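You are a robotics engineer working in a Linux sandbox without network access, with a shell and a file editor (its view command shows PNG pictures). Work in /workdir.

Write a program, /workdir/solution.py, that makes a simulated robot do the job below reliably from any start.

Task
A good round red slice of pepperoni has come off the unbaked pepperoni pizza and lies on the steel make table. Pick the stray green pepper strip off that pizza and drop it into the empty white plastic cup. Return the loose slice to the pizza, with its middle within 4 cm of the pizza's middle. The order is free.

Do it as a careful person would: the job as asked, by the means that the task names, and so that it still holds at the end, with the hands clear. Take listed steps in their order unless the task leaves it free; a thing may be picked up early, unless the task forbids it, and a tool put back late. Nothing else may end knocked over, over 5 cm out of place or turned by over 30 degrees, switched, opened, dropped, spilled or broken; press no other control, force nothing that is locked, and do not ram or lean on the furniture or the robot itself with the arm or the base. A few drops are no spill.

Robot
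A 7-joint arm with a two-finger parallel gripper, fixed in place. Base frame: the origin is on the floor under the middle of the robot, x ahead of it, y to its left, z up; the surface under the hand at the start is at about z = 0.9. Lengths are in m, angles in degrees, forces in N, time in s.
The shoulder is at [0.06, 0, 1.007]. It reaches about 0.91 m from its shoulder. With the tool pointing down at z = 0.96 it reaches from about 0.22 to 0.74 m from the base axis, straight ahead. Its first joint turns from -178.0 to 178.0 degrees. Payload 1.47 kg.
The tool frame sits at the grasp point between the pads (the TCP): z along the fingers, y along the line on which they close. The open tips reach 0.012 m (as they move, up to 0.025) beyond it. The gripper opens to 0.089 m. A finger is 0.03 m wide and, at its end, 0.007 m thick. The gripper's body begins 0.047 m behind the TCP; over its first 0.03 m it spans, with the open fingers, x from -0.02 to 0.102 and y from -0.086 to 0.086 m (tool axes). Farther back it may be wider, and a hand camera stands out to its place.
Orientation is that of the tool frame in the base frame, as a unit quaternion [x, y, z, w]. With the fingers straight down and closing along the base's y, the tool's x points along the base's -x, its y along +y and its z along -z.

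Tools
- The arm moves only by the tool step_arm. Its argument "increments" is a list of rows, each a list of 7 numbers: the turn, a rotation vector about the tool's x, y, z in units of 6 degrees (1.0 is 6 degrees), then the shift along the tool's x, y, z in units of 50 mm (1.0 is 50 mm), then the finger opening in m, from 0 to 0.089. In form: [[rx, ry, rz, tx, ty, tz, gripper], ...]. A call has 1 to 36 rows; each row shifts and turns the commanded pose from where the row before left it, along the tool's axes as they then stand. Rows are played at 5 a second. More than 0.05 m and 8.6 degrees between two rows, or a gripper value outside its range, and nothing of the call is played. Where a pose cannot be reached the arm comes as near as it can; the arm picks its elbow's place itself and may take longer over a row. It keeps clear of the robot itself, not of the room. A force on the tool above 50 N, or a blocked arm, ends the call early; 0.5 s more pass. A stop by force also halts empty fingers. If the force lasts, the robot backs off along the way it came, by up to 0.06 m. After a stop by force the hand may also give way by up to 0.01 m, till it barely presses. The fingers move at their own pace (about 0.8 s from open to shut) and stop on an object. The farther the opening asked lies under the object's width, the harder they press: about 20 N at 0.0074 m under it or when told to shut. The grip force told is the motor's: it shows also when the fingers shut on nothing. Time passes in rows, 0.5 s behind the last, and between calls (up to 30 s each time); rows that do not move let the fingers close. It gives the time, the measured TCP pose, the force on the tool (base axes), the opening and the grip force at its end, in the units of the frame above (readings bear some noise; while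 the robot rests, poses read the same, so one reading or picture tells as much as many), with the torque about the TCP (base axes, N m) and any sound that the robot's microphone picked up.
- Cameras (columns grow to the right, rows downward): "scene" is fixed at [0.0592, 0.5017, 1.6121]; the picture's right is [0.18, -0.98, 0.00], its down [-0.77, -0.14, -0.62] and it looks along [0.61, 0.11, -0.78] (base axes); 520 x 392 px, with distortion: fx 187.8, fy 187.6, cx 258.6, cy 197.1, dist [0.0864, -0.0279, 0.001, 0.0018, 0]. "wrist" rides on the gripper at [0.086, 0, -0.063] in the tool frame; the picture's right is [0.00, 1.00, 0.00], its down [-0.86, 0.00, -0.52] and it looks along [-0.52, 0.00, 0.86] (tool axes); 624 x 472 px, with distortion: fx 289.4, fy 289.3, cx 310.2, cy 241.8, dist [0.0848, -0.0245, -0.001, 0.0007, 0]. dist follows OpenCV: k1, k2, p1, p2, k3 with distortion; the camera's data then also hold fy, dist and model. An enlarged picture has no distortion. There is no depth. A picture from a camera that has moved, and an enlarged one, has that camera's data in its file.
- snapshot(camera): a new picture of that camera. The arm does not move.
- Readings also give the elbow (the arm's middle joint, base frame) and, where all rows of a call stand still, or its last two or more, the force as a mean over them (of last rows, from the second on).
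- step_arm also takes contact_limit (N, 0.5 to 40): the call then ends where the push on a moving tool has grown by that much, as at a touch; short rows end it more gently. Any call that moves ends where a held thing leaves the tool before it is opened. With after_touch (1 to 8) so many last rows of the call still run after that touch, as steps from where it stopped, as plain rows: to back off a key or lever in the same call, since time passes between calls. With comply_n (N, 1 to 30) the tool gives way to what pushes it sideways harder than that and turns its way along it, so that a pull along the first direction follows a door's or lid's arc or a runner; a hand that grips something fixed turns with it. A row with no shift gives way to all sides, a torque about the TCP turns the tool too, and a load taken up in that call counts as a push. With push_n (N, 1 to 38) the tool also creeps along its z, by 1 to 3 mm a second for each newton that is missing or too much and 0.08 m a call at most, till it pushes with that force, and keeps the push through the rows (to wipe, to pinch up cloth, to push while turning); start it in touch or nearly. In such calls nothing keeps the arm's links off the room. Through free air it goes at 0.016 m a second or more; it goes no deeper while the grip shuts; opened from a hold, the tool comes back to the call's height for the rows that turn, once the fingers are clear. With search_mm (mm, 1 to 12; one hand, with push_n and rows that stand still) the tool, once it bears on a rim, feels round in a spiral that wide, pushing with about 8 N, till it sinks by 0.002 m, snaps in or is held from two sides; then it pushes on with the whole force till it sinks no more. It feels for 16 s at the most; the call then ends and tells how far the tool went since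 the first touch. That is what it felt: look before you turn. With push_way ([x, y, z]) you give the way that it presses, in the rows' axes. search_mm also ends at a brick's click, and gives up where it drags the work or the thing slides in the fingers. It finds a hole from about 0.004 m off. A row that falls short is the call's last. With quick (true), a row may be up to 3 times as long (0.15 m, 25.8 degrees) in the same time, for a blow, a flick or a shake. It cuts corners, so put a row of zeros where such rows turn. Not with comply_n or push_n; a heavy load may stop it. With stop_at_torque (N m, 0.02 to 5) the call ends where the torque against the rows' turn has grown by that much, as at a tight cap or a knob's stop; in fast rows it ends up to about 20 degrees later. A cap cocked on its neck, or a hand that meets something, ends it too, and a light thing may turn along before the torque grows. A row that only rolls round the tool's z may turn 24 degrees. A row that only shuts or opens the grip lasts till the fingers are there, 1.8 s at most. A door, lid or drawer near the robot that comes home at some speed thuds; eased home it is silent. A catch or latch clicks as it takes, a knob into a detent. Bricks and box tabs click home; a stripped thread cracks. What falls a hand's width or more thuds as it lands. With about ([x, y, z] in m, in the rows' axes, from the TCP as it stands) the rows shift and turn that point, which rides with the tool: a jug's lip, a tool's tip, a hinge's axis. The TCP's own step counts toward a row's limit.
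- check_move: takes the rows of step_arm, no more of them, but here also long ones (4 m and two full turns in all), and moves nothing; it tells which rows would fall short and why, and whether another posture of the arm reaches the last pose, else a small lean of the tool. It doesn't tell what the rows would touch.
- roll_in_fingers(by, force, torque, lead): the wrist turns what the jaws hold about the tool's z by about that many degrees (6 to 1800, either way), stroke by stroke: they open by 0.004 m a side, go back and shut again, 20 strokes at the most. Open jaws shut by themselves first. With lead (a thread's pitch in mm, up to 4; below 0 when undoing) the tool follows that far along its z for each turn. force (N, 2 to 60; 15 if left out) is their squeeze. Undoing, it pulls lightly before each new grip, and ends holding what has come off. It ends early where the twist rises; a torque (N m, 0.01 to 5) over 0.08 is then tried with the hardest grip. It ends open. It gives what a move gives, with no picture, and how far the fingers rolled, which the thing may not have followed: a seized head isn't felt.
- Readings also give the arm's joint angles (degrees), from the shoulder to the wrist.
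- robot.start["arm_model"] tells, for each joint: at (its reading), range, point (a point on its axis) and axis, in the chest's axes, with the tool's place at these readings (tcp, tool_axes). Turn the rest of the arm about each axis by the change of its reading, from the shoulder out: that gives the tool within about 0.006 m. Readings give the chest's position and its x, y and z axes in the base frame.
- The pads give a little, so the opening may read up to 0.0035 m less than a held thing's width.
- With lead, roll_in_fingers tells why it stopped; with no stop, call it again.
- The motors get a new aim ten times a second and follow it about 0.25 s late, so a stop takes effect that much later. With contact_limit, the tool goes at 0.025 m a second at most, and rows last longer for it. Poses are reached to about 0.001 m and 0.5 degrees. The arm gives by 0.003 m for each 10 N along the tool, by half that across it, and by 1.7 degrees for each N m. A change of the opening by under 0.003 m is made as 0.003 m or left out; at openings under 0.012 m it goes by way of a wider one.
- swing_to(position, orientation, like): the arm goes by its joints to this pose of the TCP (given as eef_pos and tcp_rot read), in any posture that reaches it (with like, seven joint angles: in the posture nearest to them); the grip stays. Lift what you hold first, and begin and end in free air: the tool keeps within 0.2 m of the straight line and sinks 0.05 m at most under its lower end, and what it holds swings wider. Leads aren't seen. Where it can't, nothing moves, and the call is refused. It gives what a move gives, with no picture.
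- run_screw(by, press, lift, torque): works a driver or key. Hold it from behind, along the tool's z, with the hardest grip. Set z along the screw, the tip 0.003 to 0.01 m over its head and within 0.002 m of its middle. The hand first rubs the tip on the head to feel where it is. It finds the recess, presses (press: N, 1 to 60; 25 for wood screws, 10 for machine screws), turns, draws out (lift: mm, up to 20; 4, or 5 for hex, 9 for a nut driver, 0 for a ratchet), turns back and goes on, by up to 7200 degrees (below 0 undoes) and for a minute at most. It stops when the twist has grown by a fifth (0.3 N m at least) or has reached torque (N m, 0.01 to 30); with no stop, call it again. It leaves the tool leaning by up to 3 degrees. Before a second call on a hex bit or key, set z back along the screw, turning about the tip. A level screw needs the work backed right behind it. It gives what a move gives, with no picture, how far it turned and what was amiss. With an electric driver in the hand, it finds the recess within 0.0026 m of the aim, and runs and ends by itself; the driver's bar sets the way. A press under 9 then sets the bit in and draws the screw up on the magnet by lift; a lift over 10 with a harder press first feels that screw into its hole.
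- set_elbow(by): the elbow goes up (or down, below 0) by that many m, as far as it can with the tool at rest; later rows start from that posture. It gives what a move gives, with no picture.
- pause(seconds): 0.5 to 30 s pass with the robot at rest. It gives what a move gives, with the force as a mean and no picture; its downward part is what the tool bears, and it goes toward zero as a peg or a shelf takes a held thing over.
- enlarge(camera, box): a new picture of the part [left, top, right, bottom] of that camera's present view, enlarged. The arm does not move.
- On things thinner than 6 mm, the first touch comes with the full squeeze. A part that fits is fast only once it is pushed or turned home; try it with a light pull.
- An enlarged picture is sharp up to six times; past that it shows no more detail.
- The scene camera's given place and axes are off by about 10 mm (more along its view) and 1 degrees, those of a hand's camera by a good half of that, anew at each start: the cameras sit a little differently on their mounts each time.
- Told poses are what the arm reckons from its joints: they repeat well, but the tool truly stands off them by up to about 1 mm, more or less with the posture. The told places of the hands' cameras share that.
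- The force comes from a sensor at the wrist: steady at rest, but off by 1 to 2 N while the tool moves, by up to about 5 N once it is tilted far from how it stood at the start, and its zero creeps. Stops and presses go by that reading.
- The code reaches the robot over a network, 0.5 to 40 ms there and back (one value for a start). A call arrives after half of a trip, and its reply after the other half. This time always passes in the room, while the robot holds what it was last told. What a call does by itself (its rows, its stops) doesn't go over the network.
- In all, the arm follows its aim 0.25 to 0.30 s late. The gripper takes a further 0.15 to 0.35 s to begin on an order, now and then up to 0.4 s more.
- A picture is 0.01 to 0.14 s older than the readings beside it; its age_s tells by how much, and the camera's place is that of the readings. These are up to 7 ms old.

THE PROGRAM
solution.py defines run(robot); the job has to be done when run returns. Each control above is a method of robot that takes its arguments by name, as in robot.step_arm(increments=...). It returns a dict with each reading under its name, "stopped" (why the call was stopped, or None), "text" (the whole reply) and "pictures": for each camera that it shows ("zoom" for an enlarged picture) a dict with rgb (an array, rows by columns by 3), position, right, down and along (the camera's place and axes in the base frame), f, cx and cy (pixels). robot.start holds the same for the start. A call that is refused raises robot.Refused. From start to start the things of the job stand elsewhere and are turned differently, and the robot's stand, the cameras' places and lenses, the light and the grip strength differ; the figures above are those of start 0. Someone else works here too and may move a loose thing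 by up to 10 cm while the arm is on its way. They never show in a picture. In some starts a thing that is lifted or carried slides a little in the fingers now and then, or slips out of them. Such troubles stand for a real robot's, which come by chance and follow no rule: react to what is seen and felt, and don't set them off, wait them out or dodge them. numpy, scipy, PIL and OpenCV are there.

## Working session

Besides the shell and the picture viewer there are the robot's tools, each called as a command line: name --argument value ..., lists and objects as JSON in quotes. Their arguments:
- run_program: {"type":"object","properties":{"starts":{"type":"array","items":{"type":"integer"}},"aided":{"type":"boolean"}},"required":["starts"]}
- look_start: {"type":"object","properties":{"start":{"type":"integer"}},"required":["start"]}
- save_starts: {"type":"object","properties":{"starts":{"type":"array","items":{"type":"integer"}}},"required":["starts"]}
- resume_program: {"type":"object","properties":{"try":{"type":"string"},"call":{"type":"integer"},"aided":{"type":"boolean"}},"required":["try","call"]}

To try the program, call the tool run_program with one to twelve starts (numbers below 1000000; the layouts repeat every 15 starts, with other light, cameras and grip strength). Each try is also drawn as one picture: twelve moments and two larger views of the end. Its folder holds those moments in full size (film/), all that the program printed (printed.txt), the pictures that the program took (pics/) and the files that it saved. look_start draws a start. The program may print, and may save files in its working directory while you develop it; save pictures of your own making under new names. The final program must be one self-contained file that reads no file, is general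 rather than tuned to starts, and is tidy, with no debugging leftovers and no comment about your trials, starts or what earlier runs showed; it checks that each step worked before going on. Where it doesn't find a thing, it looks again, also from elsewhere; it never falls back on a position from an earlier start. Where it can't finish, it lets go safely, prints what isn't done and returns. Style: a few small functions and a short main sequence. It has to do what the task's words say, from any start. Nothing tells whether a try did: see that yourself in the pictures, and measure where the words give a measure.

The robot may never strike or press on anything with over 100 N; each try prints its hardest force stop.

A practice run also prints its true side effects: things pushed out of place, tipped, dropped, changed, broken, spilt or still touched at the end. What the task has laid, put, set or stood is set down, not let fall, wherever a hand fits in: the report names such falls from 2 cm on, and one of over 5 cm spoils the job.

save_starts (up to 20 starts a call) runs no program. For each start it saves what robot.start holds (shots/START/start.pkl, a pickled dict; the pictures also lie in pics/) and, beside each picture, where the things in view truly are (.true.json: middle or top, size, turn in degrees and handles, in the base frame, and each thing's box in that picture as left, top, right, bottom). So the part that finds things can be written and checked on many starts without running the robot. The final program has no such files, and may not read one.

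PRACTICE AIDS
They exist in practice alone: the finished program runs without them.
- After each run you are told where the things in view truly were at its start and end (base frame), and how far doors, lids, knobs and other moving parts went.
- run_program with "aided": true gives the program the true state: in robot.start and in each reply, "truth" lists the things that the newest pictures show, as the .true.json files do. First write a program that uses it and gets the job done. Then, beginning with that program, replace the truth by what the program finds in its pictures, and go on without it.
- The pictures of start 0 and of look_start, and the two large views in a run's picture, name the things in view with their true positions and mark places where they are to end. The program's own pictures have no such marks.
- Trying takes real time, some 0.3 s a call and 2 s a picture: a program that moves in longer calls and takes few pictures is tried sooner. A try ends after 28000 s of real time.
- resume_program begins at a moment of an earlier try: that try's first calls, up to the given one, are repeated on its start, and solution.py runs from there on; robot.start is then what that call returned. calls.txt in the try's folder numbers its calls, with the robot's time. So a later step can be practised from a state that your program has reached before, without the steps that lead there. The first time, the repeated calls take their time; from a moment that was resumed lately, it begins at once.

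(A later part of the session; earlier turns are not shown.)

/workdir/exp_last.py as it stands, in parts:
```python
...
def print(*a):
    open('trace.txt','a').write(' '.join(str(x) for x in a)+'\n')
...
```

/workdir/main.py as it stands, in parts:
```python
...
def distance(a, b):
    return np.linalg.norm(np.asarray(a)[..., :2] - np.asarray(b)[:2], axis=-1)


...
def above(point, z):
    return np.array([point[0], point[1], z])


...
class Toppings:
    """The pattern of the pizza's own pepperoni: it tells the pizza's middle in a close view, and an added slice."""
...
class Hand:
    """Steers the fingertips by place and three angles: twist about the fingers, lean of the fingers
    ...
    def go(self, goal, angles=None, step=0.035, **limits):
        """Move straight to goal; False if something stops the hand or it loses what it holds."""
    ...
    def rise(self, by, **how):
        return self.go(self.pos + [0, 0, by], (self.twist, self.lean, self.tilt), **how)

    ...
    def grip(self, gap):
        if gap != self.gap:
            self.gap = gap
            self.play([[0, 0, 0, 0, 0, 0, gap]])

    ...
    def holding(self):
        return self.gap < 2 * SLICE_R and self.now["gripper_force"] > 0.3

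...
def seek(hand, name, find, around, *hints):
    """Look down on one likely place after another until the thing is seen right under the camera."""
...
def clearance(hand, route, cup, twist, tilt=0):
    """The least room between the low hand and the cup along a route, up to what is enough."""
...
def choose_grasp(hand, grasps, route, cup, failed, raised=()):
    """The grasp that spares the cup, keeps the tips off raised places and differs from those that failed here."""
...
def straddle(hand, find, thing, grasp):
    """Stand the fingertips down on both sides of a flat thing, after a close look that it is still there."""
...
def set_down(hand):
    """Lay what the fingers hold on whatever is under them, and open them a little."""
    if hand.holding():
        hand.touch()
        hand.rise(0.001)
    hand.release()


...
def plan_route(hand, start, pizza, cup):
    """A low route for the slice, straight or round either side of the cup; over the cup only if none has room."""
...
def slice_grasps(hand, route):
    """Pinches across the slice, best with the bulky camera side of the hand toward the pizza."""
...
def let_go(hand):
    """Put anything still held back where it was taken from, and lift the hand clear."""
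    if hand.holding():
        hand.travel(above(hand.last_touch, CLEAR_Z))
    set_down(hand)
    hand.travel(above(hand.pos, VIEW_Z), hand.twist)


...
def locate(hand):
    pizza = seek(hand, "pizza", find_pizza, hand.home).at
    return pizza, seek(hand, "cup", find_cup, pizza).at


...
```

```bash
cd /workdir && for s in 200 202 203 207; do echo "== $s"; grep -A9 -B3 "^cup_in_way" runs/032_start$s/trace.txt | grep -v "^find" | cut -c1-140; done
```

```text
== 200
straddle  True
cup_in_way  False
  t79 n1 [0.4631, 0.1498, 0.9007] tw-100 l0 g40.9/40.0 f2.1 Fz2.9 
  t80 n6 [0.463, 0.1499, 0.9273] tw-100 l0 g40.3/40.0 f1.1 Fz0.2 
  t86 n23 [0.2213, 0.528, 0.9277] tw-100 l0 g40.3/40.0 f1.8 Fz-0.1 
carry_slice  None
  t87 n1 [0.2207, 0.5275, 0.92] tw-100 l0 g40.3/40.0 f1.3 Fz0.2 
  t90 n57 [0.2205, 0.5277, 0.9154] tw-100 l0 g40.3/40.0 f1.5 Fz0.8 stopped in row 15: the force on the tool
  t91 n1 [0.2204, 0.5276, 0.9162] tw-100 l0 g40.3/40.0 f1.2 Fz-0.1 
  t92 n1 [0.2204, 0.5276, 0.9162] tw-100 l0 g52.1/52.3 f0.0 Fz-0.1 
  t94 n4 [0.2209, 0.5271, 1.0292] tw-100 l0 g52.1/52.3 f0.0 Fz-0.2 
== 202
straddle  True
cup_in_way  False
  t74 n1 [0.5835, 0.2731, 0.9001] tw-80 l0 g40.8/40.0 f1.6 Fz2.4 
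  t76 n6 [0.5838, 0.2728, 0.9268] tw-80 l0 g40.3/40.0 f1.1 Fz-0.2 
  t80 n18 [0.3266, 0.4971, 0.9263] tw-80 l0 g40.3/40.0 f1.5 Fz0.0 
carry_slice  None
  t82 n1 [0.3268, 0.4973, 0.9192] tw-80 l0 g40.3/40.0 f0.9 Fz0.0 
  t85 n57 [0.3267, 0.4974, 0.9146] tw-80 l0 g40.8/40.0 f1.8 Fz1.1 stopped in row 14: the force on the tool
  t86 n1 [0.3264, 0.4972, 0.9152] tw-80 l0 g40.3/40.0 f1.6 Fz0.0 
  t87 n1 [0.3264, 0.4972, 0.9152] tw-80 l0 g52.5/52.3 f0.1 Fz0.0 
  t88 n4 [0.3267, 0.497, 1.0289] tw-80 l0 g52.5/52.3 f0.1 Fz-0.6 
== 203
straddle  True
cup_in_way  False
  t116 n1 [0.4959, 0.0845, 0.9003] tw-110 l0 g39.6/40.0 f1.4 Fz1.0 stopped in row 1: the held thing left th
  t118 n6 [0.4963, 0.0848, 0.9269] tw-110 l0 g39.6/40.0 f1.2 Fz0.2 
  t122 n21 [0.2605, 0.4146, 0.9263] tw-110 l0 g39.6/40.0 f1.4 Fz0.4 
carry_slice  None
  t124 n1 [0.2603, 0.4145, 0.9194] tw-110 l0 g39.6/40.0 f1.3 Fz0.3 
  t127 n57 [0.2605, 0.4143, 0.9145] tw-110 l0 g39.6/40.0 f1.7 Fz1.3 stopped in row 14: the force on the tool
  t128 n1 [0.2603, 0.4144, 0.9156] tw-110 l0 g39.6/40.0 f1.4 Fz0.3 
  t129 n1 [0.2604, 0.4144, 0.9156] tw-110 l0 g51.6/51.6 f0.0 Fz0.3 
  t131 n4 [0.2605, 0.4139, 1.03] tw-110 l0 g51.6/51.6 f0.0 Fz-0.1 
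== 207
straddle  True
cup_in_way  False
  t106 n1 [0.463, 0.2454, 0.9005] tw-110 l0 g40.7/40.0 f1.5 Fz3.2 
  t108 n6 [0.4624, 0.2457, 0.9271] tw-110 l0 g40.5/40.0 f1.0 Fz-0.1 
  t110 n16 [0.2906, 0.3974, 0.9266] tw-110 l0 g40.0/40.0 f0.1 Fz0.1 stopped in row 12: the held thing left t
carry_slice  None
  t112 n1 [0.2905, 0.3975, 0.9266] tw-110 l0 g51.9/52.0 f0.0 Fz0.3 
  t113 n3 [0.2898, 0.3974, 1.0304] tw-110 l0 g51.9/52.0 f0.1 Fz0.2 
  t117 n17 [0.2178, 0.4211, 1.1001] tw0 l31 g51.9/52.0 f0.0 Fz0.2 
  t118 n1 [0.2179, 0.4212, 1.1001] tw0 l31 g88.9/89.0 f0.0 Fz0.2 
--
straddle  True
cup_in_way  False
  t139 n1 [0.3179, 0.3717, 0.9119] tw-70 l0 g40.7/40.0 f2.5 Fz2.4 
  t140 n4 [0.318, 0.372, 0.9269] tw-70 l0 g40.5/40.0 f0.9 Fz0.2 
  t142 n6 [0.2292, 0.4493, 0.9264] tw-70 l0 g40.5/40.0 f1.3 Fz0.1 
carry_slice  None
  t143 n1 [0.2288, 0.4492, 0.9196] tw-70 l0 g40.5/40.0 f1.3 Fz0.2 
  t146 n57 [0.2289, 0.4496, 0.9152] tw-70 l0 g40.5/40.0 f1.8 Fz0.9 stopped in row 12: the force on the tool
  t147 n1 [0.2287, 0.4496, 0.916] tw-70 l0 g40.5/40.0 f1.1 Fz-0.1 
  t148 n1 [0.2287, 0.4496, 0.9162] tw-70 l0 g52.4/52.5 f0.0 Fz0.1 
  t149 n4 [0.229, 0.4492, 1.0299] tw-70 l0 g52.4/52.5 f0.1 Fz0.2 
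```

```bash
cd /workdir && cat > force_gap.py <<'E'


def run(robot):
    hand = Hand(robot)
    pizza, cup = locate(hand)
    pizza = seek(hand, "pizza", find_pizza, pizza, pizza).at
    toppings = Toppings(hand.view, pizza)
    home = None
    hints = []
    for k in range(15):
        gap = (0.040, 0.039, 0.038)[k % 3]
        loose = seek(hand, "loose slice", toppings.find_slice, pizza, *hints)
        if home is None:
            home = loose.at
        route = plan_route(hand, loose.at, pizza, cup)
        grasp = choose_grasp(hand, slice_grasps(hand, route), route, cup, [], ())
        hints = [loose.at]
        if not straddle(hand, toppings.find_slice, loose, grasp):
            print(k, gap, "no straddle"); continue
        z = hand.pos[2]
        hand.grip(gap)
        log = [f"{k} gap{gap*1000:.1f} z{(z-0.9)*1000:.1f}"]
        def note(tag):
            log.append(f"{tag} g{hand.now['finger_gap']*1000:.1f} f{hand.now['gripper_force']} Fz{hand.now['force'][2]}{' L' if hand.now['stopped'] else ''}")
            return hand.holding()
        note("grip")
        hand.rise(route[0][2] - hand.pos[2], step=0.005)
        ok = note("lift")
        way = (pizza - home)[:2]; way = way / np.linalg.norm(way)
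        far = above(home[:2] + way * min(0.10, max(0.03, distance(home, pizza) - 0.2)), route[0][2])
        for place in (far, above(home, route[0][2])) * 2:
            if ok:
                hand.go(place, step=0.02)
                ok = hand.holding()
        note("end")
        print(" | ".join(log), "OK" if ok else "LOST")
        set_down(hand)
        hints = [hand.pos, loose.at]
    let_go(hand)
E
cat main.py force_gap.py > solution.py
```

```text
(no output)
```

run_program --starts '[200,203,207,209]'

```text
start 200: the program ran to its end; ended at 717 s after 329 calls; force stops 0; side effects: none; picture: runs/033_start200/film.png
truly, at the start (base frame, m): green pepper strip middle [0.218, 0.453, 0.916], turned -51.0 degrees; cheese cup middle [0.619, 0.282, 0.945], turned -111.0 degrees; pepperoni slice middle [0.463, 0.149, 0.901], turned 114.0 degrees; unbaked pepperoni pizza middle [0.222, 0.528, 0.909], turned 20.0 degrees
truly, at the end (base frame, m): green pepper strip middle [0.218, 0.453, 0.916], turned -51.0 degrees; cheese cup middle [0.619, 0.282, 0.945], turned -111.0 degrees; pepperoni slice middle [0.462, 0.149, 0.901], turned 106.0 degrees; unbaked pepperoni pizza middle [0.222, 0.528, 0.909], turned 20.0 degrees; takeaway wing box lid middle [0.72, -0.015, 0.958], turned to -0.0 degrees (shut 0.0, open 150.0); takeaway wing box middle [0.721, -0.014, 0.92], turned -45.0 degrees
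truly, parts that move: make table right drawer slides from 0 (shut) to 343 (open) mm: 0 at the start, 0 to 0 on the way, 0 at the end; infrared thermometer button slides from 0 (shut) to 2 (open) mm: -0 at the start, -0 to -0 on the way, -0 at the end; takeaway wing box lid turns from 0 (shut) to 150 (open) degrees: -0 at the start, -0 to -0 on the way, -0 at the end; ticket print button slides from 0 (shut) to 2 (open) mm: -0 at the start, -0 to -0 on the way, -0 at the end
0 gap40.0 z-0.7 | grip g40.9 f1.4 Fz2.8 | lift g40.3 f1.1 Fz0.1 | end g40.3 f1.5 Fz-0.1 OK
1 gap39.0 z-0.8 | grip g40.0 f2.0 Fz2.7 | lift g39.5 f2.1 Fz-0.1 | end g39.5 f2.2 Fz0.2 OK
2 gap38.0 z-0.7 | grip g38.9 f3.0 Fz3.6 | lift g38.9 f2.6 Fz0.2 | end g38.9 f2.2 Fz0.3 OK
3 gap40.0 z-0.7 | grip g39.5 f2.7 Fz3.1 | lift g39.5 f2.0 Fz0.0 | end g39.5 f1.5 Fz-0.1 OK
4 gap39.0 z-0.7 | grip g38.1 f3.7 Fz3.3 | lift g37.5 f3.2 Fz0.0 | end g37.5 f2.5 Fz-0.3 OK
5 gap38.0 z-0.7 | grip g35.6 f3.9 Fz0.8 L | lift g38.1 f0.1 Fz0.0 | end g38.1 f0.1 Fz0.0 LOST
6 gap40.0 z-0.7 | grip g40.3 f0.1 Fz0.8 L | lift g40.0 f0.1 Fz0.0 | end g40.0 f0.1 Fz0.0 LOST
7 gap39.0 z-0.7 | grip g39.5 f1.8 Fz3.2 | lift g39.2 f0.7 Fz0.0 | end g39.2 f1.5 Fz0.1 OK
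8 gap38.0 z-0.8 | grip g38.9 f2.6 Fz3.1 | lift g38.4 f1.3 Fz-0.1 | end g38.4 f1.3 Fz0.2 OK
9 gap40.0 z-0.7 | grip g34.7 f0.2 Fz5.0 | lift g40.3 f0.1 Fz0.1 | end g40.3 f0.1 Fz0.1 LOST
10 gap39.0 z-0.8 | grip g38.4 f1.9 Fz3.0 | lift g38.4 f0.9 Fz0.1 | end g38.4 f1.1 Fz0.1 OK
11 gap38.0 z-0.7 | grip g38.9 f2.5 Fz3.0 | lift g38.4 f1.2 Fz-0.1 | end g38.4 f1.0 Fz-0.1 OK
12 gap40.0 z-0.6 | grip g40.9 f1.7 Fz2.8 | lift g40.3 f1.4 Fz0.1 | end g40.3 f1.4 Fz0.2 OK
13 gap39.0 z-0.6 | grip g38.4 f1.7 Fz2.7 | lift g38.1 f1.7 Fz0.1 | end g38.1 f1.8 Fz0.1 OK
14 gap38.0 z-0.7 | grip g39.2 f11.1 Fz10.5 | lift g36.1 f2.5 Fz0.1 | end g36.1 f3.5 Fz0.2 OK

start 203: the program ran to its end; ended at 668 s after 307 calls; force stops 0; side effects: none; picture: runs/033_start203/film.png
truly, at the start (base frame, m): green pepper strip middle [0.257, 0.344, 0.916], turned -51.0 degrees; cheese cup middle [0.675, 0.222, 0.945], turned -18.0 degrees; pepperoni slice middle [0.496, 0.085, 0.901], turned 110.0 degrees; unbaked pepperoni pizza middle [0.261, 0.418, 0.909], turned 20.0 degrees; takeaway wing box lid middle [0.65, -0.015, 0.958], turned to -0.0 degrees (shut 0.0, open 150.0); takeaway wing box middle [0.651, -0.014, 0.92], turned -45.0 degrees
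truly, at the end (base frame, m): green pepper strip middle [0.257, 0.344, 0.916], turned -51.0 degrees; cheese cup middle [0.675, 0.222, 0.945], turned -18.0 degrees; pepperoni slice middle [0.495, 0.084, 0.901], turned 122.0 degrees; unbaked pepperoni pizza middle [0.261, 0.418, 0.909], turned 20.0 degrees; takeaway wing box lid middle [0.65, -0.015, 0.958], turned to -0.0 degrees (shut 0.0, open 150.0); takeaway wing box middle [0.651, -0.014, 0.92], turned -45.0 degrees
truly, parts that move: takeaway wing box lid turns from 0 (shut) to 150 (open) degrees: -0 at the start, -0 to -0 on the way, -0 at the end; make table right drawer slides from 0 (shut) to 343 (open) mm: 0 at the start, 0 to 0 on the way, 0 at the end; infrared thermometer button slides from 0 (shut) to 2 (open) mm: -0 at the start, -0 to -0 on the way, -0 at the end; ticket printer lid turns from 0 (shut) to 88 (open) degrees: -0 at the start, -0 to -0 on the way, -0 at the end
0 gap40.0 z-1.5 | grip g40.8 f1.8 Fz2.7 | lift g40.4 f1.0 Fz-0.1 | end g40.4 f1.1 Fz-0.1 OK
1 gap39.0 z-1.6 | grip g40.0 f2.6 Fz3.6 | lift g39.6 f1.9 Fz0.1 | end g38.8 f0.1 Fz-0.1 L LOST
2 gap38.0 z-1.4 | grip g38.8 f3.2 Fz3.9 | lift g38.8 f1.5 Fz0.0 | end g38.8 f1.5 Fz0.1 OK
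3 gap40.0 z-1.3 | grip g40.4 f2.1 Fz3.2 | lift g40.0 f1.1 Fz0.3 | end g39.6 f0.1 Fz0.3 L LOST
4 gap39.0 z-1.5 | grip g39.6 f2.5 Fz2.6 | lift g39.2 f1.6 Fz-0.3 | end g39.2 f1.4 Fz0.5 OK
5 gap38.0 z-1.4 | grip g39.2 f2.7 Fz3.4 | lift g38.8 f1.4 Fz-0.4 | end g38.8 f1.8 Fz0.0 OK
6 gap40.0 z-1.5 | grip g40.4 f1.7 Fz2.6 | lift g39.6 f0.1 Fz-0.2 L | end g39.6 f0.1 Fz-0.2 L LOST
7 gap39.0 z-1.6 | grip g39.6 f2.4 Fz2.7 | lift g39.2 f1.6 Fz-0.5 | end g38.8 f0.1 Fz-0.6 L LOST
8 gap38.0 z-1.5 | grip g39.2 f3.0 Fz2.6 | lift g38.8 f2.1 Fz-0.4 | end g38.8 f2.3 Fz-0.2 OK
9 gap40.0 z-1.2 | grip g40.4 f1.8 Fz2.6 | lift g40.0 f1.3 Fz-0.4 | end g40.0 f0.7 Fz-0.6 OK
10 gap39.0 z-1.4 | grip g40.0 f2.3 Fz2.6 | lift g39.6 f1.1 Fz-0.6 | end g39.2 f0.0 Fz-0.4 L LOST
11 gap38.0 z-1.5 | grip g38.8 f2.9 Fz2.9 | lift g38.4 f1.5 Fz-0.4 | end g38.0 f0.0 Fz-0.6 L LOST
12 gap40.0 z-1.8 | grip g40.8 f2.6 Fz2.6 | lift g40.4 f1.3 Fz-0.4 | end g40.4 f0.3 Fz-0.6 LOST
13 gap39.0 z-1.3 | grip g40.0 f1.9 Fz2.3 | lift g39.6 f1.8 Fz-0.5 | end g38.8 f0.1 Fz-0.5 L LOST
14 gap38.0 z-1.3 | grip g39.2 f2.7 Fz2.6 | lift g38.8 f1.9 Fz-0.6 | end g38.8 f1.6 Fz-0.7 OK

start 207: the program ran to its end; ended at 671 s after 312 calls; force stops 0; side effects: none; picture: runs/033_start207/film.png
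truly, at the start (base frame, m): green pepper strip middle [0.224, 0.377, 0.916], turned -51.0 degrees; cheese cup middle [0.54, 0.125, 0.945], turned -133.0 degrees; pepperoni slice middle [0.461, 0.247, 0.901], turned 127.0 degrees; unbaked pepperoni pizza middle [0.228, 0.451, 0.909], turned 20.0 degrees; pizza screen middle [0.228, 0.451, 0.902], turned -45.0 degrees; infrared thermometer button middle [0.546, 0.548, 0.935], slid to -0.0 (shut 0.0, open 0.002); infrared thermometer middle [0.537, 0.529, 0.916], turned 155.0 degrees; make table right drawer middle [0.291, 0.361, 0.764], slid to 0.0 (shut 0.0, open 0.343)
truly, at the end (base frame, m): green pepper strip middle [0.224, 0.377, 0.916], turned -51.0 degrees; cheese cup middle [0.54, 0.125, 0.945], turned -133.0 degrees; pepperoni slice middle [0.459, 0.248, 0.901], turned 127.0 degrees; unbaked pepperoni pizza middle [0.228, 0.451, 0.909], turned 20.0 degrees; infrared thermometer middle [0.537, 0.529, 0.916], turned 155.0 degrees; takeaway wing box lid middle [0.65, -0.015, 0.958], turned to -0.0 degrees (shut 0.0, open 150.0); infrared thermometer button middle [0.546, 0.548, 0.935], slid to -0.0 (shut 0.0, open 0.002); pizza screen middle [0.228, 0.451, 0.902], turned -45.0 degrees; takeaway wing box middle [0.651, -0.014, 0.92], turned -45.0 degrees; ticket print button middle [0.855, 0.374, 0.966], slid to -0.0 (shut 0.0, open 0.002)
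truly, parts that move: infrared thermometer button slides from 0 (shut) to 2 (open) mm: -0 at the start, -0 to -0 on the way, -0 at the end; make table right drawer slides from 0 (shut) to 343 (open) mm: 0 at the start, 0 to 0 on the way, 0 at the end; takeaway wing box lid turns from 0 (shut) to 150 (open) degrees: -0 at the start, -0 to -0 on the way, -0 at the end; ticket print button slides from 0 (shut) to 2 (open) mm: -0 at the start, -0 to -0 on the way, -0 at the end
0 gap40.0 z-1.0 | grip g40.7 f1.6 Fz3.0 | lift g40.5 f0.7 Fz0.0 | end g40.5 f0.3 Fz0.2 LOST
1 gap39.0 z-0.9 | grip g40.0 f2.6 Fz3.3 | lift g40.0 f2.1 Fz-0.1 | end g40.0 f2.0 Fz0.2 OK
2 gap38.0 z-0.9 | grip g38.7 f2.9 Fz3.2 | lift g38.5 f2.1 Fz0.3 | end g38.5 f1.6 Fz0.1 OK
3 gap40.0 z-0.8 | grip g41.1 f2.1 Fz3.5 | lift g39.6 f0.1 Fz0.1 L | end g39.6 f0.1 Fz0.1 L LOST
4 gap39.0 z-0.8 | grip g39.6 f2.7 Fz3.1 | lift g39.2 f1.4 Fz0.3 | end g38.5 f0.2 Fz0.7 L LOST
5 gap38.0 z-0.9 | grip g39.2 f3.2 Fz3.4 | lift g38.7 f2.0 Fz0.1 | end g38.7 f2.1 Fz0.4 OK
6 gap40.0 z-0.9 | grip g40.5 f1.7 Fz2.9 | lift g40.5 f1.8 Fz0.0 | end g39.6 f0.0 Fz0.2 L LOST
7 gap39.0 z-0.8 | grip g40.0 f2.9 Fz3.1 | lift g39.6 f1.5 Fz0.0 | end g39.6 f2.2 Fz0.2 OK
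8 gap38.0 z-0.8 | grip g39.2 f2.7 Fz3.6 | lift g38.7 f2.1 Fz0.3 | end g38.7 f2.3 Fz0.6 OK
9 gap40.0 z-0.8 | grip g40.5 f2.4 Fz3.1 | lift g40.0 f1.0 Fz0.1 | end g40.0 f0.9 Fz0.3 OK
10 gap39.0 z-0.9 | grip g39.6 f2.4 Fz2.9 | lift g39.2 f1.1 Fz0.2 | end g39.2 f1.0 Fz0.2 OK
11 gap38.0 z-0.9 | grip g39.2 f2.3 Fz3.7 | lift g38.7 f2.2 Fz0.5 | end g38.7 f1.8 Fz0.4 OK
12 gap40.0 z-0.6 | grip g40.5 f2.5 Fz3.2 | lift g40.5 f1.8 Fz0.5 | end g39.6 f0.2 Fz0.5 L LOST
13 gap39.0 z-0.9 | grip g39.6 f2.4 Fz3.0 | lift g38.5 f0.0 Fz0.3 L | end g38.5 f0.0 Fz0.3 L LOST
14 gap38.0 z-0.7 | grip g38.5 f3.1 Fz3.5 | lift g38.5 f1.6 Fz0.5 | end g38.5 f2.0 Fz0.4 OK

start 209: the program ran to its end; ended at 560 s after 266 calls; force stops 0; side effects: none; picture: runs/033_start209/film.png
truly, at the start (base frame, m): green pepper strip middle [0.261, 0.459, 0.916], turned -51.0 degrees; cheese cup middle [0.582, 0.185, 0.945], turned 78.0 degrees; pepperoni slice middle [0.396, 0.163, 0.901], turned -81.0 degrees; unbaked pepperoni pizza middle [0.264, 0.533, 0.909], turned 20.0 degrees
truly, at the end (base frame, m): green pepper strip middle [0.261, 0.459, 0.916], turned -51.0 degrees; cheese cup middle [0.582, 0.185, 0.945], turned 78.0 degrees; pepperoni slice middle [0.367, 0.245, 0.901], turned -57.0 degrees; unbaked pepperoni pizza middle [0.264, 0.533, 0.909], turned 20.0 degrees; pizza screen middle [0.264, 0.533, 0.902], turned -45.0 degrees; make table right drawer middle [0.326, 0.397, 0.764], slid to 0.0 (shut 0.0, open 0.343); takeaway wing box lid middle [0.685, 0.021, 0.958], turned to -0.0 degrees (shut 0.0, open 150.0)
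truly, parts that move: make table right drawer slides from 0 (shut) to 343 (open) mm: 0 at the start, 0 to 0 on the way, 0 at the end; infrared thermometer button slides from 0 (shut) to 2 (open) mm: -0 at the start, -0 to -0 on the way, -0 at the end; takeaway wing box lid turns from 0 (shut) to 150 (open) degrees: -0 at the start, -0 to -0 on the way, -0 at the end; ticket print button slides from 0 (shut) to 2 (open) mm: -0 at the start, -0 to -0 on the way, -0 at the end
0 gap40.0 z-1.5 | grip g40.7 f3.0 Fz3.1 | lift g40.0 f0.1 Fz0.1 L | end g40.0 f0.1 Fz0.1 L LOST
1 gap39.0 z-1.4 | grip g39.6 f2.3 Fz3.5 | lift g39.2 f1.5 Fz-0.1 | end g38.9 f0.0 Fz-0.1 L LOST
2 gap38.0 z-1.4 | grip g38.9 f2.3 Fz3.5 | lift g38.5 f1.5 Fz-0.1 | end g38.5 f1.5 Fz0.1 OK
3 gap40.0 z-1.5 | grip g40.3 f1.7 Fz2.9 | lift g40.0 f0.0 Fz-0.1 | end g40.0 f0.0 Fz-0.1 LOST
4 gap39.0 z-1.6 | grip g39.6 f1.7 Fz3.2 | lift g36.4 f0.0 Fz0.3 L | end g36.4 f0.0 Fz0.3 L LOST
5 gap38.0 z-1.2 | grip g38.5 f2.7 Fz3.3 | lift g38.2 f2.1 Fz-0.2 | end g38.2 f0.8 Fz-0.5 OK
6 gap40.0 z-1.3 | grip g40.3 f1.8 Fz2.9 | lift g39.6 f0.1 Fz-0.3 | end g39.6 f0.1 Fz-0.3 LOST
7 gap39.0 z-1.4 | grip g39.2 f2.1 Fz2.8 | lift g39.2 f0.5 Fz-0.5 | end g38.5 f0.2 Fz-0.6 L LOST
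8 gap38.0 z-1.5 | grip g38.5 f2.4 Fz2.7 | lift g38.2 f1.9 Fz-0.5 | end g38.2 f1.2 Fz-0.5 OK
9 gap40.0 z-1.5 | grip g40.7 f2.0 Fz2.6 | lift g40.0 f0.3 Fz-0.5 | end g40.0 f0.3 Fz-0.5 LOST
10 gap39.0 z-1.4 | grip g39.6 f1.6 Fz2.5 | lift g39.6 f2.0 Fz-0.3 | end g38.9 f0.1 Fz-0.4 L LOST
11 gap38.0 z-1.5 | grip g38.9 f2.6 Fz2.6 | lift g38.9 f2.1 Fz-0.6 | end g38.2 f0.2 Fz-0.4 L LOST
12 gap40.0 z-1.4 | grip g40.7 f2.1 Fz2.9 | lift g40.0 f0.1 Fz-0.4 L | end g40.0 f0.1 Fz-0.4 L LOST
13 gap39.0 z-1.5 | grip g39.6 f1.8 Fz2.8 | lift g39.2 f0.8 Fz-0.3 | end g38.9 f0.2 Fz-0.3 L LOST
14 gap38.0 z-1.5 | grip g38.5 f3.3 Fz4.4 | lift g38.2 f2.6 Fz-0.1 | end g36.7 f0.1 Fz-0.2 L LOST
```

```bash
cd /workdir && sed -i 's/gap = (0.040, 0.039, 0.038)\[k % 3\]/gap = (0.037, 0.036, 0.035, 0.033)[k % 4]/; s/range(15)/range(16)/' force_gap.py && cat main.py force_gap.py > solution.py
```

```text
(no output)
```

run_program --starts '[200,203,207,209]'

```text
start 200: the program ran to its end; ended at 778 s after 358 calls; force stops 0; side effects: pepperoni broken; picture: runs/034_start200/film.png
truly, at the start (base frame, m): green pepper strip middle [0.218, 0.453, 0.916], turned -51.0 degrees; cheese cup middle [0.619, 0.282, 0.945], turned -111.0 degrees; pepperoni slice middle [0.463, 0.149, 0.901], turned 114.0 degrees; unbaked pepperoni pizza middle [0.222, 0.528, 0.909], turned 20.0 degrees
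truly, at the end (base frame, m): green pepper strip middle [0.218, 0.453, 0.916], turned -51.0 degrees; cheese cup middle [0.619, 0.282, 0.945], turned -111.0 degrees; pepperoni slice middle [0.461, 0.148, 0.901], turned 106.0 degrees; unbaked pepperoni pizza middle [0.222, 0.528, 0.909], turned 20.0 degrees; takeaway wing box lid middle [0.72, -0.015, 0.958], turned to -0.0 degrees (shut 0.0, open 150.0); takeaway wing box middle [0.721, -0.014, 0.92], turned -45.0 degrees
truly, parts that move: make table right drawer slides from 0 (shut) to 343 (open) mm: 0 at the start, 0 to 0 on the way, 0 at the end; infrared thermometer button slides from 0 (shut) to 2 (open) mm: -0 at the start, -0 to -0 on the way, -0 at the end; takeaway wing box lid turns from 0 (shut) to 150 (open) degrees: -0 at the start, -0 to -0 on the way, -0 at the end; ticket print button slides from 0 (shut) to 2 (open) mm: -0 at the start, -0 to -0 on the way, -0 at the end
0 gap37.0 z-0.7 | grip g38.9 f3.8 Fz3.4 | lift g38.4 f2.8 Fz0.0 | end g38.4 f2.5 Fz0.0 OK
1 gap36.0 z-0.6 | grip g36.4 f5.9 Fz4.2 | lift g36.4 f0.1 Fz-0.1 L | end g36.4 f0.1 Fz-0.1 L LOST
2 gap35.0 z-0.6 | grip g34.7 f0.0 Fz0.7 L | lift g35.3 f0.0 Fz-0.1 | end g35.3 f0.0 Fz-0.1 LOST
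3 gap33.0 z-0.7 | grip g34.4 f4.0 Fz4.7 | lift g33.9 f2.8 Fz0.1 | end g33.9 f2.2 Fz-0.1 OK
4 gap37.0 z-0.6 | grip g37.5 f1.9 Fz3.5 | lift g37.2 f1.6 Fz0.0 | end g37.2 f0.9 Fz0.2 OK
5 gap36.0 z-0.6 | grip g35.6 f2.1 Fz4.2 | lift g35.6 f2.0 Fz-0.2 | end g35.6 f1.2 Fz-0.1 OK
6 gap35.0 z-0.7 | grip g35.6 f2.6 Fz2.9 | lift g35.6 f1.2 Fz-0.3 | end g35.6 f1.8 Fz-0.1 OK
7 gap33.0 z-0.9 | grip g32.5 f5.9 Fz4.9 | lift g31.9 f4.8 Fz0.1 | end g31.9 f5.6 Fz0.0 OK
8 gap37.0 z-0.3 | grip g37.5 f1.9 Fz3.0 | lift g37.5 f1.0 Fz0.1 | end g37.5 f1.3 Fz0.0 OK
9 gap36.0 z-0.8 | grip g36.1 f2.5 Fz4.2 | lift g35.6 f1.1 Fz-0.2 | end g35.6 f1.2 Fz0.2 OK
10 gap35.0 z-0.8 | grip g34.7 f3.1 Fz4.7 | lift g34.4 f2.5 Fz0.1 | end g34.4 f1.9 Fz0.1 OK
11 gap33.0 z-0.7 | grip g33.9 f4.0 Fz3.4 | lift g33.9 f3.4 Fz-0.2 | end g33.9 f2.8 Fz-0.1 OK
12 gap37.0 z-0.6 | grip g37.5 f1.4 Fz3.5 | lift g37.2 f0.8 Fz0.3 | end g37.5 f1.1 Fz0.1 OK
13 gap36.0 z-0.7 | grip g35.6 f2.3 Fz4.1 | lift g35.6 f1.0 Fz-0.1 | end g35.6 f1.8 Fz0.2 OK
14 gap35.0 z-0.8 | grip g36.1 f2.0 Fz3.6 | lift g35.6 f1.1 Fz0.1 | end g35.6 f1.9 Fz0.4 OK
15 gap33.0 z-0.8 | grip g34.4 f3.5 Fz4.5 | lift g33.9 f2.3 Fz0.1 | end g33.9 f2.8 Fz0.5 OK

start 203: the program ran to its end; ended at 758 s after 351 calls; force stops 0; side effects: none; picture: runs/034_start203/film.png
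truly, at the start (base frame, m): green pepper strip middle [0.257, 0.344, 0.916], turned -51.0 degrees; cheese cup middle [0.675, 0.222, 0.945], turned -18.0 degrees; pepperoni slice middle [0.496, 0.085, 0.901], turned 110.0 degrees; unbaked pepperoni pizza middle [0.261, 0.418, 0.909], turned 20.0 degrees; takeaway wing box lid middle [0.65, -0.015, 0.958], turned to -0.0 degrees (shut 0.0, open 150.0); takeaway wing box middle [0.651, -0.014, 0.92], turned -45.0 degrees
truly, at the end (base frame, m): green pepper strip middle [0.257, 0.344, 0.916], turned -51.0 degrees; cheese cup middle [0.675, 0.222, 0.945], turned -18.0 degrees; pepperoni slice middle [0.496, 0.085, 0.901], turned 104.0 degrees; unbaked pepperoni pizza middle [0.261, 0.418, 0.909], turned 20.0 degrees; takeaway wing box lid middle [0.65, -0.015, 0.958], turned to -0.0 degrees (shut 0.0, open 150.0); takeaway wing box middle [0.651, -0.014, 0.92], turned -45.0 degrees
truly, parts that move: takeaway wing box lid turns from 0 (shut) to 150 (open) degrees: -0 at the start, -0 to -0 on the way, -0 at the end; make table right drawer slides from 0 (shut) to 343 (open) mm: 0 at the start, 0 to 0 on the way, 0 at the end; infrared thermometer button slides from 0 (shut) to 2 (open) mm: -0 at the start, -0 to -0 on the way, -0 at the end; ticket printer lid turns from 0 (shut) to 88 (open) degrees: -0 at the start, -0 to -0 on the way, -0 at the end
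0 gap37.0 z-1.5 | grip g38.4 f3.2 Fz3.1 | lift g38.0 f2.7 Fz0.0 | end g36.9 f0.1 Fz0.1 L LOST
1 gap36.0 z-1.5 | grip g37.2 f3.4 Fz3.8 | lift g37.2 f2.5 Fz0.2 | end g36.0 f0.1 Fz0.0 L LOST
2 gap35.0 z-1.5 | grip g36.9 f4.7 Fz4.3 | lift g36.4 f4.0 Fz-0.1 | end g36.4 f3.6 Fz-0.1 OK
3 gap33.0 z-1.5 | grip g35.2 f6.6 Fz4.9 | lift g34.8 f5.6 Fz0.1 | end g32.4 f0.0 Fz0.4 L LOST
4 gap37.0 z-1.4 | grip g38.8 f3.9 Fz3.6 | lift g38.4 f2.9 Fz-0.4 | end g38.4 f3.0 Fz0.1 OK
5 gap36.0 z-1.5 | grip g37.2 f3.6 Fz3.3 | lift g37.2 f3.0 Fz-0.3 | end g37.2 f3.1 Fz-0.4 OK
6 gap35.0 z-1.8 | grip g36.9 f4.2 Fz3.7 | lift g36.4 f3.7 Fz-0.3 | end g34.8 f0.0 Fz-0.7 L LOST
7 gap33.0 z-1.6 | grip g35.2 f6.4 Fz3.6 | lift g34.8 f5.9 Fz-0.4 | end g34.8 f5.1 Fz-0.6 OK
8 gap37.0 z-1.5 | grip g38.4 f3.3 Fz3.5 | lift g38.0 f2.1 Fz-0.2 | end g36.9 f0.1 Fz-0.2 L LOST
9 gap36.0 z-1.4 | grip g38.0 f3.7 Fz3.0 | lift g37.6 f3.9 Fz-0.6 | end g37.6 f3.4 Fz-0.2 OK
10 gap35.0 z-1.3 | grip g36.9 f4.3 Fz3.6 | lift g36.4 f3.6 Fz-0.5 | end g36.4 f3.8 Fz-0.4 OK
11 gap33.0 z-1.4 | grip g35.2 f6.8 Fz4.1 | lift g34.8 f5.5 Fz-0.5 | end g34.8 f5.8 Fz-0.5 OK
12 gap37.0 z-1.5 | grip g38.0 f3.1 Fz2.7 | lift g38.0 f2.2 Fz-0.6 | end g38.0 f2.4 Fz-1.0 OK
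13 gap36.0 z-1.3 | grip g37.2 f4.3 Fz3.3 | lift g37.2 f3.4 Fz-0.7 | end g37.2 f2.6 Fz-0.6 OK
14 gap35.0 z-1.4 | grip g36.9 f4.4 Fz3.4 | lift g36.4 f3.7 Fz-0.8 | end g34.8 f0.0 Fz-0.6 L LOST
15 gap33.0 z-1.4 | grip g36.0 f7.2 Fz4.3 | lift g35.6 f7.0 Fz-0.3 | end g35.6 f6.9 Fz-0.5 OK

start 207: the program ran to its end; ended at 712 s after 336 calls; force stops 0; side effects: none; picture: runs/034_start207/film.png
truly, at the start (base frame, m): green pepper strip middle [0.224, 0.377, 0.916], turned -51.0 degrees; cheese cup middle [0.54, 0.125, 0.945], turned -133.0 degrees; pepperoni slice middle [0.461, 0.247, 0.901], turned 127.0 degrees; unbaked pepperoni pizza middle [0.228, 0.451, 0.909], turned 20.0 degrees; pizza screen middle [0.228, 0.451, 0.902], turned -45.0 degrees; infrared thermometer button middle [0.546, 0.548, 0.935], slid to -0.0 (shut 0.0, open 0.002); infrared thermometer middle [0.537, 0.529, 0.916], turned 155.0 degrees; make table right drawer middle [0.291, 0.361, 0.764], slid to 0.0 (shut 0.0, open 0.343)
truly, at the end (base frame, m): green pepper strip middle [0.224, 0.377, 0.916], turned -51.0 degrees; cheese cup middle [0.54, 0.125, 0.945], turned -133.0 degrees; pepperoni slice middle [0.384, 0.314, 0.901], turned 139.0 degrees; unbaked pepperoni pizza middle [0.228, 0.451, 0.909], turned 20.0 degrees; pizza screen middle [0.228, 0.451, 0.902], turned -45.0 degrees; infrared thermometer middle [0.537, 0.529, 0.916], turned 155.0 degrees; infrared thermometer button middle [0.546, 0.548, 0.935], slid to -0.0 (shut 0.0, open 0.002)
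truly, parts that move: infrared thermometer button slides from 0 (shut) to 2 (open) mm: -0 at the start, -0 to -0 on the way, -0 at the end; make table right drawer slides from 0 (shut) to 343 (open) mm: 0 at the start, 0 to 0 on the way, 0 at the end; takeaway wing box lid turns from 0 (shut) to 150 (open) degrees: -0 at the start, -0 to -0 on the way, -0 at the end; ticket print button slides from 0 (shut) to 2 (open) mm: -0 at the start, -0 to -0 on the way, -0 at the end
0 gap37.0 z-0.8 | grip g38.1 f2.8 Fz3.3 | lift g38.1 f2.5 Fz-0.1 | end g38.1 f2.1 Fz-0.1 OK
1 gap36.0 z-0.7 | grip g37.2 f4.2 Fz3.6 | lift g35.6 f0.1 Fz0.3 L | end g35.6 f0.1 Fz0.3 L LOST
2 gap35.0 z-0.6 | grip g36.7 f4.3 Fz3.8 | lift g36.3 f3.0 Fz0.1 | end g34.8 f0.1 Fz0.2 L LOST
3 gap33.0 z-0.8 | grip g36.1 f7.1 Fz4.4 | lift g35.6 f5.9 Fz0.2 | end g35.6 f5.9 Fz0.0 OK
4 gap37.0 z-0.8 | grip g38.5 f3.5 Fz4.0 | lift g38.1 f1.9 Fz0.1 | end g38.1 f2.3 Fz0.2 OK
5 gap36.0 z-0.8 | grip g37.2 f4.1 Fz4.0 | lift g37.2 f2.9 Fz0.0 | end g37.2 f2.5 Fz0.1 OK
6 gap35.0 z-1.0 | grip g36.3 f4.4 Fz3.7 | lift g36.3 f3.7 Fz0.1 | end g36.3 f3.1 Fz0.1 OK
7 gap33.0 z-0.9 | grip g35.2 f6.4 Fz4.5 | lift g32.8 f0.0 Fz0.2 L | end g32.8 f0.0 Fz0.2 L LOST
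8 gap37.0 z-0.7 | grip g38.1 f2.8 Fz3.3 | lift g37.6 f1.9 Fz0.3 | end g37.6 f2.4 Fz0.4 OK
9 gap36.0 z-0.8 | grip g37.2 f4.0 Fz3.3 | lift g36.7 f3.0 Fz0.1 | end g35.6 f0.0 Fz0.2 L LOST
10 gap35.0 z-0.8 | grip g37.2 f5.3 Fz3.9 | lift g36.7 f4.5 Fz0.2 | end g36.7 f3.9 Fz0.2 OK
11 gap33.0 z-0.8 | grip g35.6 f6.4 Fz4.5 | lift g35.6 f6.4 Fz0.2 | end g35.2 f6.1 Fz0.4 OK
12 gap37.0 z-0.9 | grip g38.5 f3.6 Fz3.9 | lift g38.1 f2.1 Fz0.4 | end g36.7 f0.0 Fz0.6 L LOST
13 gap36.0 z-0.7 | grip g37.6 f4.4 Fz3.5 | lift g37.6 f3.8 Fz0.4 | end g37.6 f3.5 Fz0.5 OK
14 gap35.0 z-0.6 | grip g36.7 f4.9 Fz3.7 | lift g36.3 f3.8 Fz0.4 | end g36.3 f3.1 Fz0.4 OK
15 gap33.0 z-0.8 | grip g35.6 f5.6 Fz4.7 | lift g35.2 f4.8 Fz0.5 | end g33.2 f0.2 Fz0.6 LOST

start 209: the program ran to its end; ended at 695 s after 327 calls; force stops 0; side effects: none; picture: runs/034_start209/film.png
truly, at the start (base frame, m): green pepper strip middle [0.261, 0.459, 0.916], turned -51.0 degrees; cheese cup middle [0.582, 0.185, 0.945], turned 78.0 degrees; pepperoni slice middle [0.396, 0.163, 0.901], turned -81.0 degrees; unbaked pepperoni pizza middle [0.264, 0.533, 0.909], turned 20.0 degrees
truly, at the end (base frame, m): green pepper strip middle [0.261, 0.459, 0.916], turned -51.0 degrees; cheese cup middle [0.582, 0.185, 0.945], turned 78.0 degrees; pepperoni slice middle [0.371, 0.23, 0.901], turned -74.0 degrees; unbaked pepperoni pizza middle [0.264, 0.533, 0.909], turned 20.0 degrees; pizza screen middle [0.264, 0.533, 0.902], turned -45.0 degrees; make table right drawer middle [0.326, 0.397, 0.764], slid to 0.0 (shut 0.0, open 0.343); takeaway wing box lid middle [0.685, 0.021, 0.958], turned to -0.0 degrees (shut 0.0, open 150.0)
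truly, parts that move: make table right drawer slides from 0 (shut) to 343 (open) mm: 0 at the start, 0 to 0 on the way, 0 at the end; infrared thermometer button slides from 0 (shut) to 2 (open) mm: -0 at the start, -0 to -0 on the way, -0 at the end; takeaway wing box lid turns from 0 (shut) to 150 (open) degrees: -0 at the start, -0 to -0 on the way, -0 at the end; ticket print button slides from 0 (shut) to 2 (open) mm: -0 at the start, -0 to -0 on the way, -0 at the end
0 gap37.0 z-1.5 | grip g38.5 f4.3 Fz3.7 | lift g38.5 f2.4 Fz-0.2 | end g38.2 f3.0 Fz-0.5 OK
1 gap36.0 z-1.4 | grip g37.4 f4.3 Fz4.0 | lift g37.1 f3.2 Fz-0.2 | end g37.1 f3.1 Fz-0.1 OK
2 gap35.0 z-1.7 | grip g36.0 f5.5 Fz4.8 | lift g36.0 f4.6 Fz0.0 | end g33.8 f0.0 Fz0.1 L LOST
3 gap33.0 z-1.5 | grip g34.6 f7.6 Fz4.7 | lift g34.6 f5.3 Fz-0.2 | end g32.0 f0.0 Fz0.3 L LOST
4 gap37.0 z-1.2 | grip g38.2 f2.8 Fz3.3 | lift g38.2 f2.6 Fz-0.4 | end g38.2 f2.6 Fz-0.5 OK
5 gap36.0 z-1.3 | grip g36.7 f3.6 Fz3.8 | lift g36.4 f2.1 Fz-0.1 | end g36.4 f2.7 Fz-0.3 OK
6 gap35.0 z-1.3 | grip g36.0 f4.2 Fz3.5 | lift g35.6 f3.7 Fz-0.6 | end g34.6 f0.1 Fz-0.3 L LOST
7 gap33.0 z-1.4 | grip g34.9 f6.1 Fz4.3 | lift g34.6 f5.7 Fz-0.8 | end g32.0 f0.1 Fz-0.4 L LOST
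8 gap37.0 z-1.5 | grip g38.5 f3.6 Fz2.8 | lift g38.2 f2.3 Fz-0.4 | end g38.2 f2.1 Fz-0.4 OK
9 gap36.0 z-1.6 | grip g37.1 f3.5 Fz3.7 | lift g35.6 f0.0 Fz-0.5 L | end g35.6 f0.0 Fz-0.5 L LOST
10 gap35.0 z-1.3 | grip g36.4 f3.9 Fz3.2 | lift g36.0 f2.9 Fz-0.4 | end g36.0 f2.6 Fz-0.3 OK
11 gap33.0 z-1.3 | grip g34.9 f5.7 Fz4.0 | lift g34.6 f4.9 Fz-0.3 | end g32.4 f0.0 Fz-0.6 L LOST
12 gap37.0 z-1.5 | grip g38.5 f2.8 Fz3.2 | lift g38.2 f1.8 Fz-0.4 | end g38.2 f2.0 Fz-0.3 OK
13 gap36.0 z-1.3 | grip g37.1 f3.1 Fz3.1 | lift g36.7 f1.9 Fz-0.5 | end g35.6 f0.1 Fz0.3 L LOST
14 gap35.0 z-1.5 | grip g36.7 f4.6 Fz3.4 | lift g36.7 f3.3 Fz-0.3 | end g36.7 f3.8 Fz-0.3 OK
15 gap33.0 z-1.3 | grip g34.9 f5.3 Fz3.9 | lift g34.6 f4.6 Fz-0.3 | end g32.4 f0.0 Fz-0.1 L LOST
```

```bash
cd /workdir && cat > force_gap.py <<'E'


def run(robot):
    hand = Hand(robot)
    pizza, cup = locate(hand)
    pizza = seek(hand, "pizza", find_pizza, pizza, pizza).at
    toppings = Toppings(hand.view, pizza)
    home = None
    hints = []
    gaps = np.random.default_rng(int(pizza[0] * 1e6)).permutation([0.040, 0.039, 0.038] * 6)
    for k, gap in enumerate(gaps):
        loose = seek(hand, "loose slice", toppings.find_slice, pizza, *hints)
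        if home is None:
            home = loose.at
        route = plan_route(hand, loose.at, pizza, cup)
        grasp = choose_grasp(hand, slice_grasps(hand, route), route, cup, [], ())
        hints = [loose.at]
        if not straddle(hand, toppings.find_slice, loose, grasp):
            continue
        z = hand.pos[2]
        hand.robot.pause(seconds=0.8)
        hand.grip(gap)
        log = [f"{k} gap{gap*1000:.1f} z{(z-0.9)*1000:.1f}"]
        def note(tag):
            log.append(f"{tag} g{hand.now['finger_gap']*1000:.1f} f{hand.now['gripper_force']} Fz{hand.now['force'][2]}{' L' if hand.now['stopped'] else ''}")
            return hand.holding()
        note("grip")
        hand.rise(route[0][2] - hand.pos[2], step=0.005)
        ok = lifted = note("lift")
        way = (pizza - home)[:2]; way = way / np.linalg.norm(way)
        far = above(home[:2] + way * min(0.10, max(0.02, distance(home, pizza) - 0.21)), route[0][2])
        if clearance(hand, [above(home, route[0][2]), far], cup, hand.twist) < 0.015:
            far = above(home[:2] + way * 0.01, route[0][2])
        for place in (far, above(home, route[0][2])):
            if ok:
                hand.go(place, step=0.02)
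                ok = hand.holding()
        note("end")
        open("gaps.txt", "a").write(" | ".join(log) + (" OK" if ok else " CARRY" if lifted else " LIFT") + "\n")
        set_down(hand)
        hints = [hand.pos, loose.at]
    let_go(hand)
E
cat main.py force_gap.py > solution.py
cat > ev4.py <<'E'
import sys,glob,collections,re
tot=collections.Counter()
for run in sys.argv[1:]:
  for d in sorted(glob.glob(f'runs/{run}_*')):
    res=collections.defaultdict(str); ming=99; maxf=0
    try: L=open(d+'/gaps.txt').read().strip().split('\n')
    except FileNotFoundError: print(d,'none'); continue
    for l in L:
        w=l.split(); res[w[1]]+={'OK':'.','CARRY':'c','LIFT':'L'}[w[-1]]; tot[w[1],w[-1]]+=1
        ming=min(ming,float(w[5][1:])-float(w[1][3:])); maxf=max(maxf,float(w[6][1:]))
    print(d[5:],' '.join(f'{k}:{v}' for k,v in sorted(res.items())),f'over{ming:.1f} maxf{maxf}')
for k in sorted(tot): print(k,tot[k])
E
```

```text
(no output)
```

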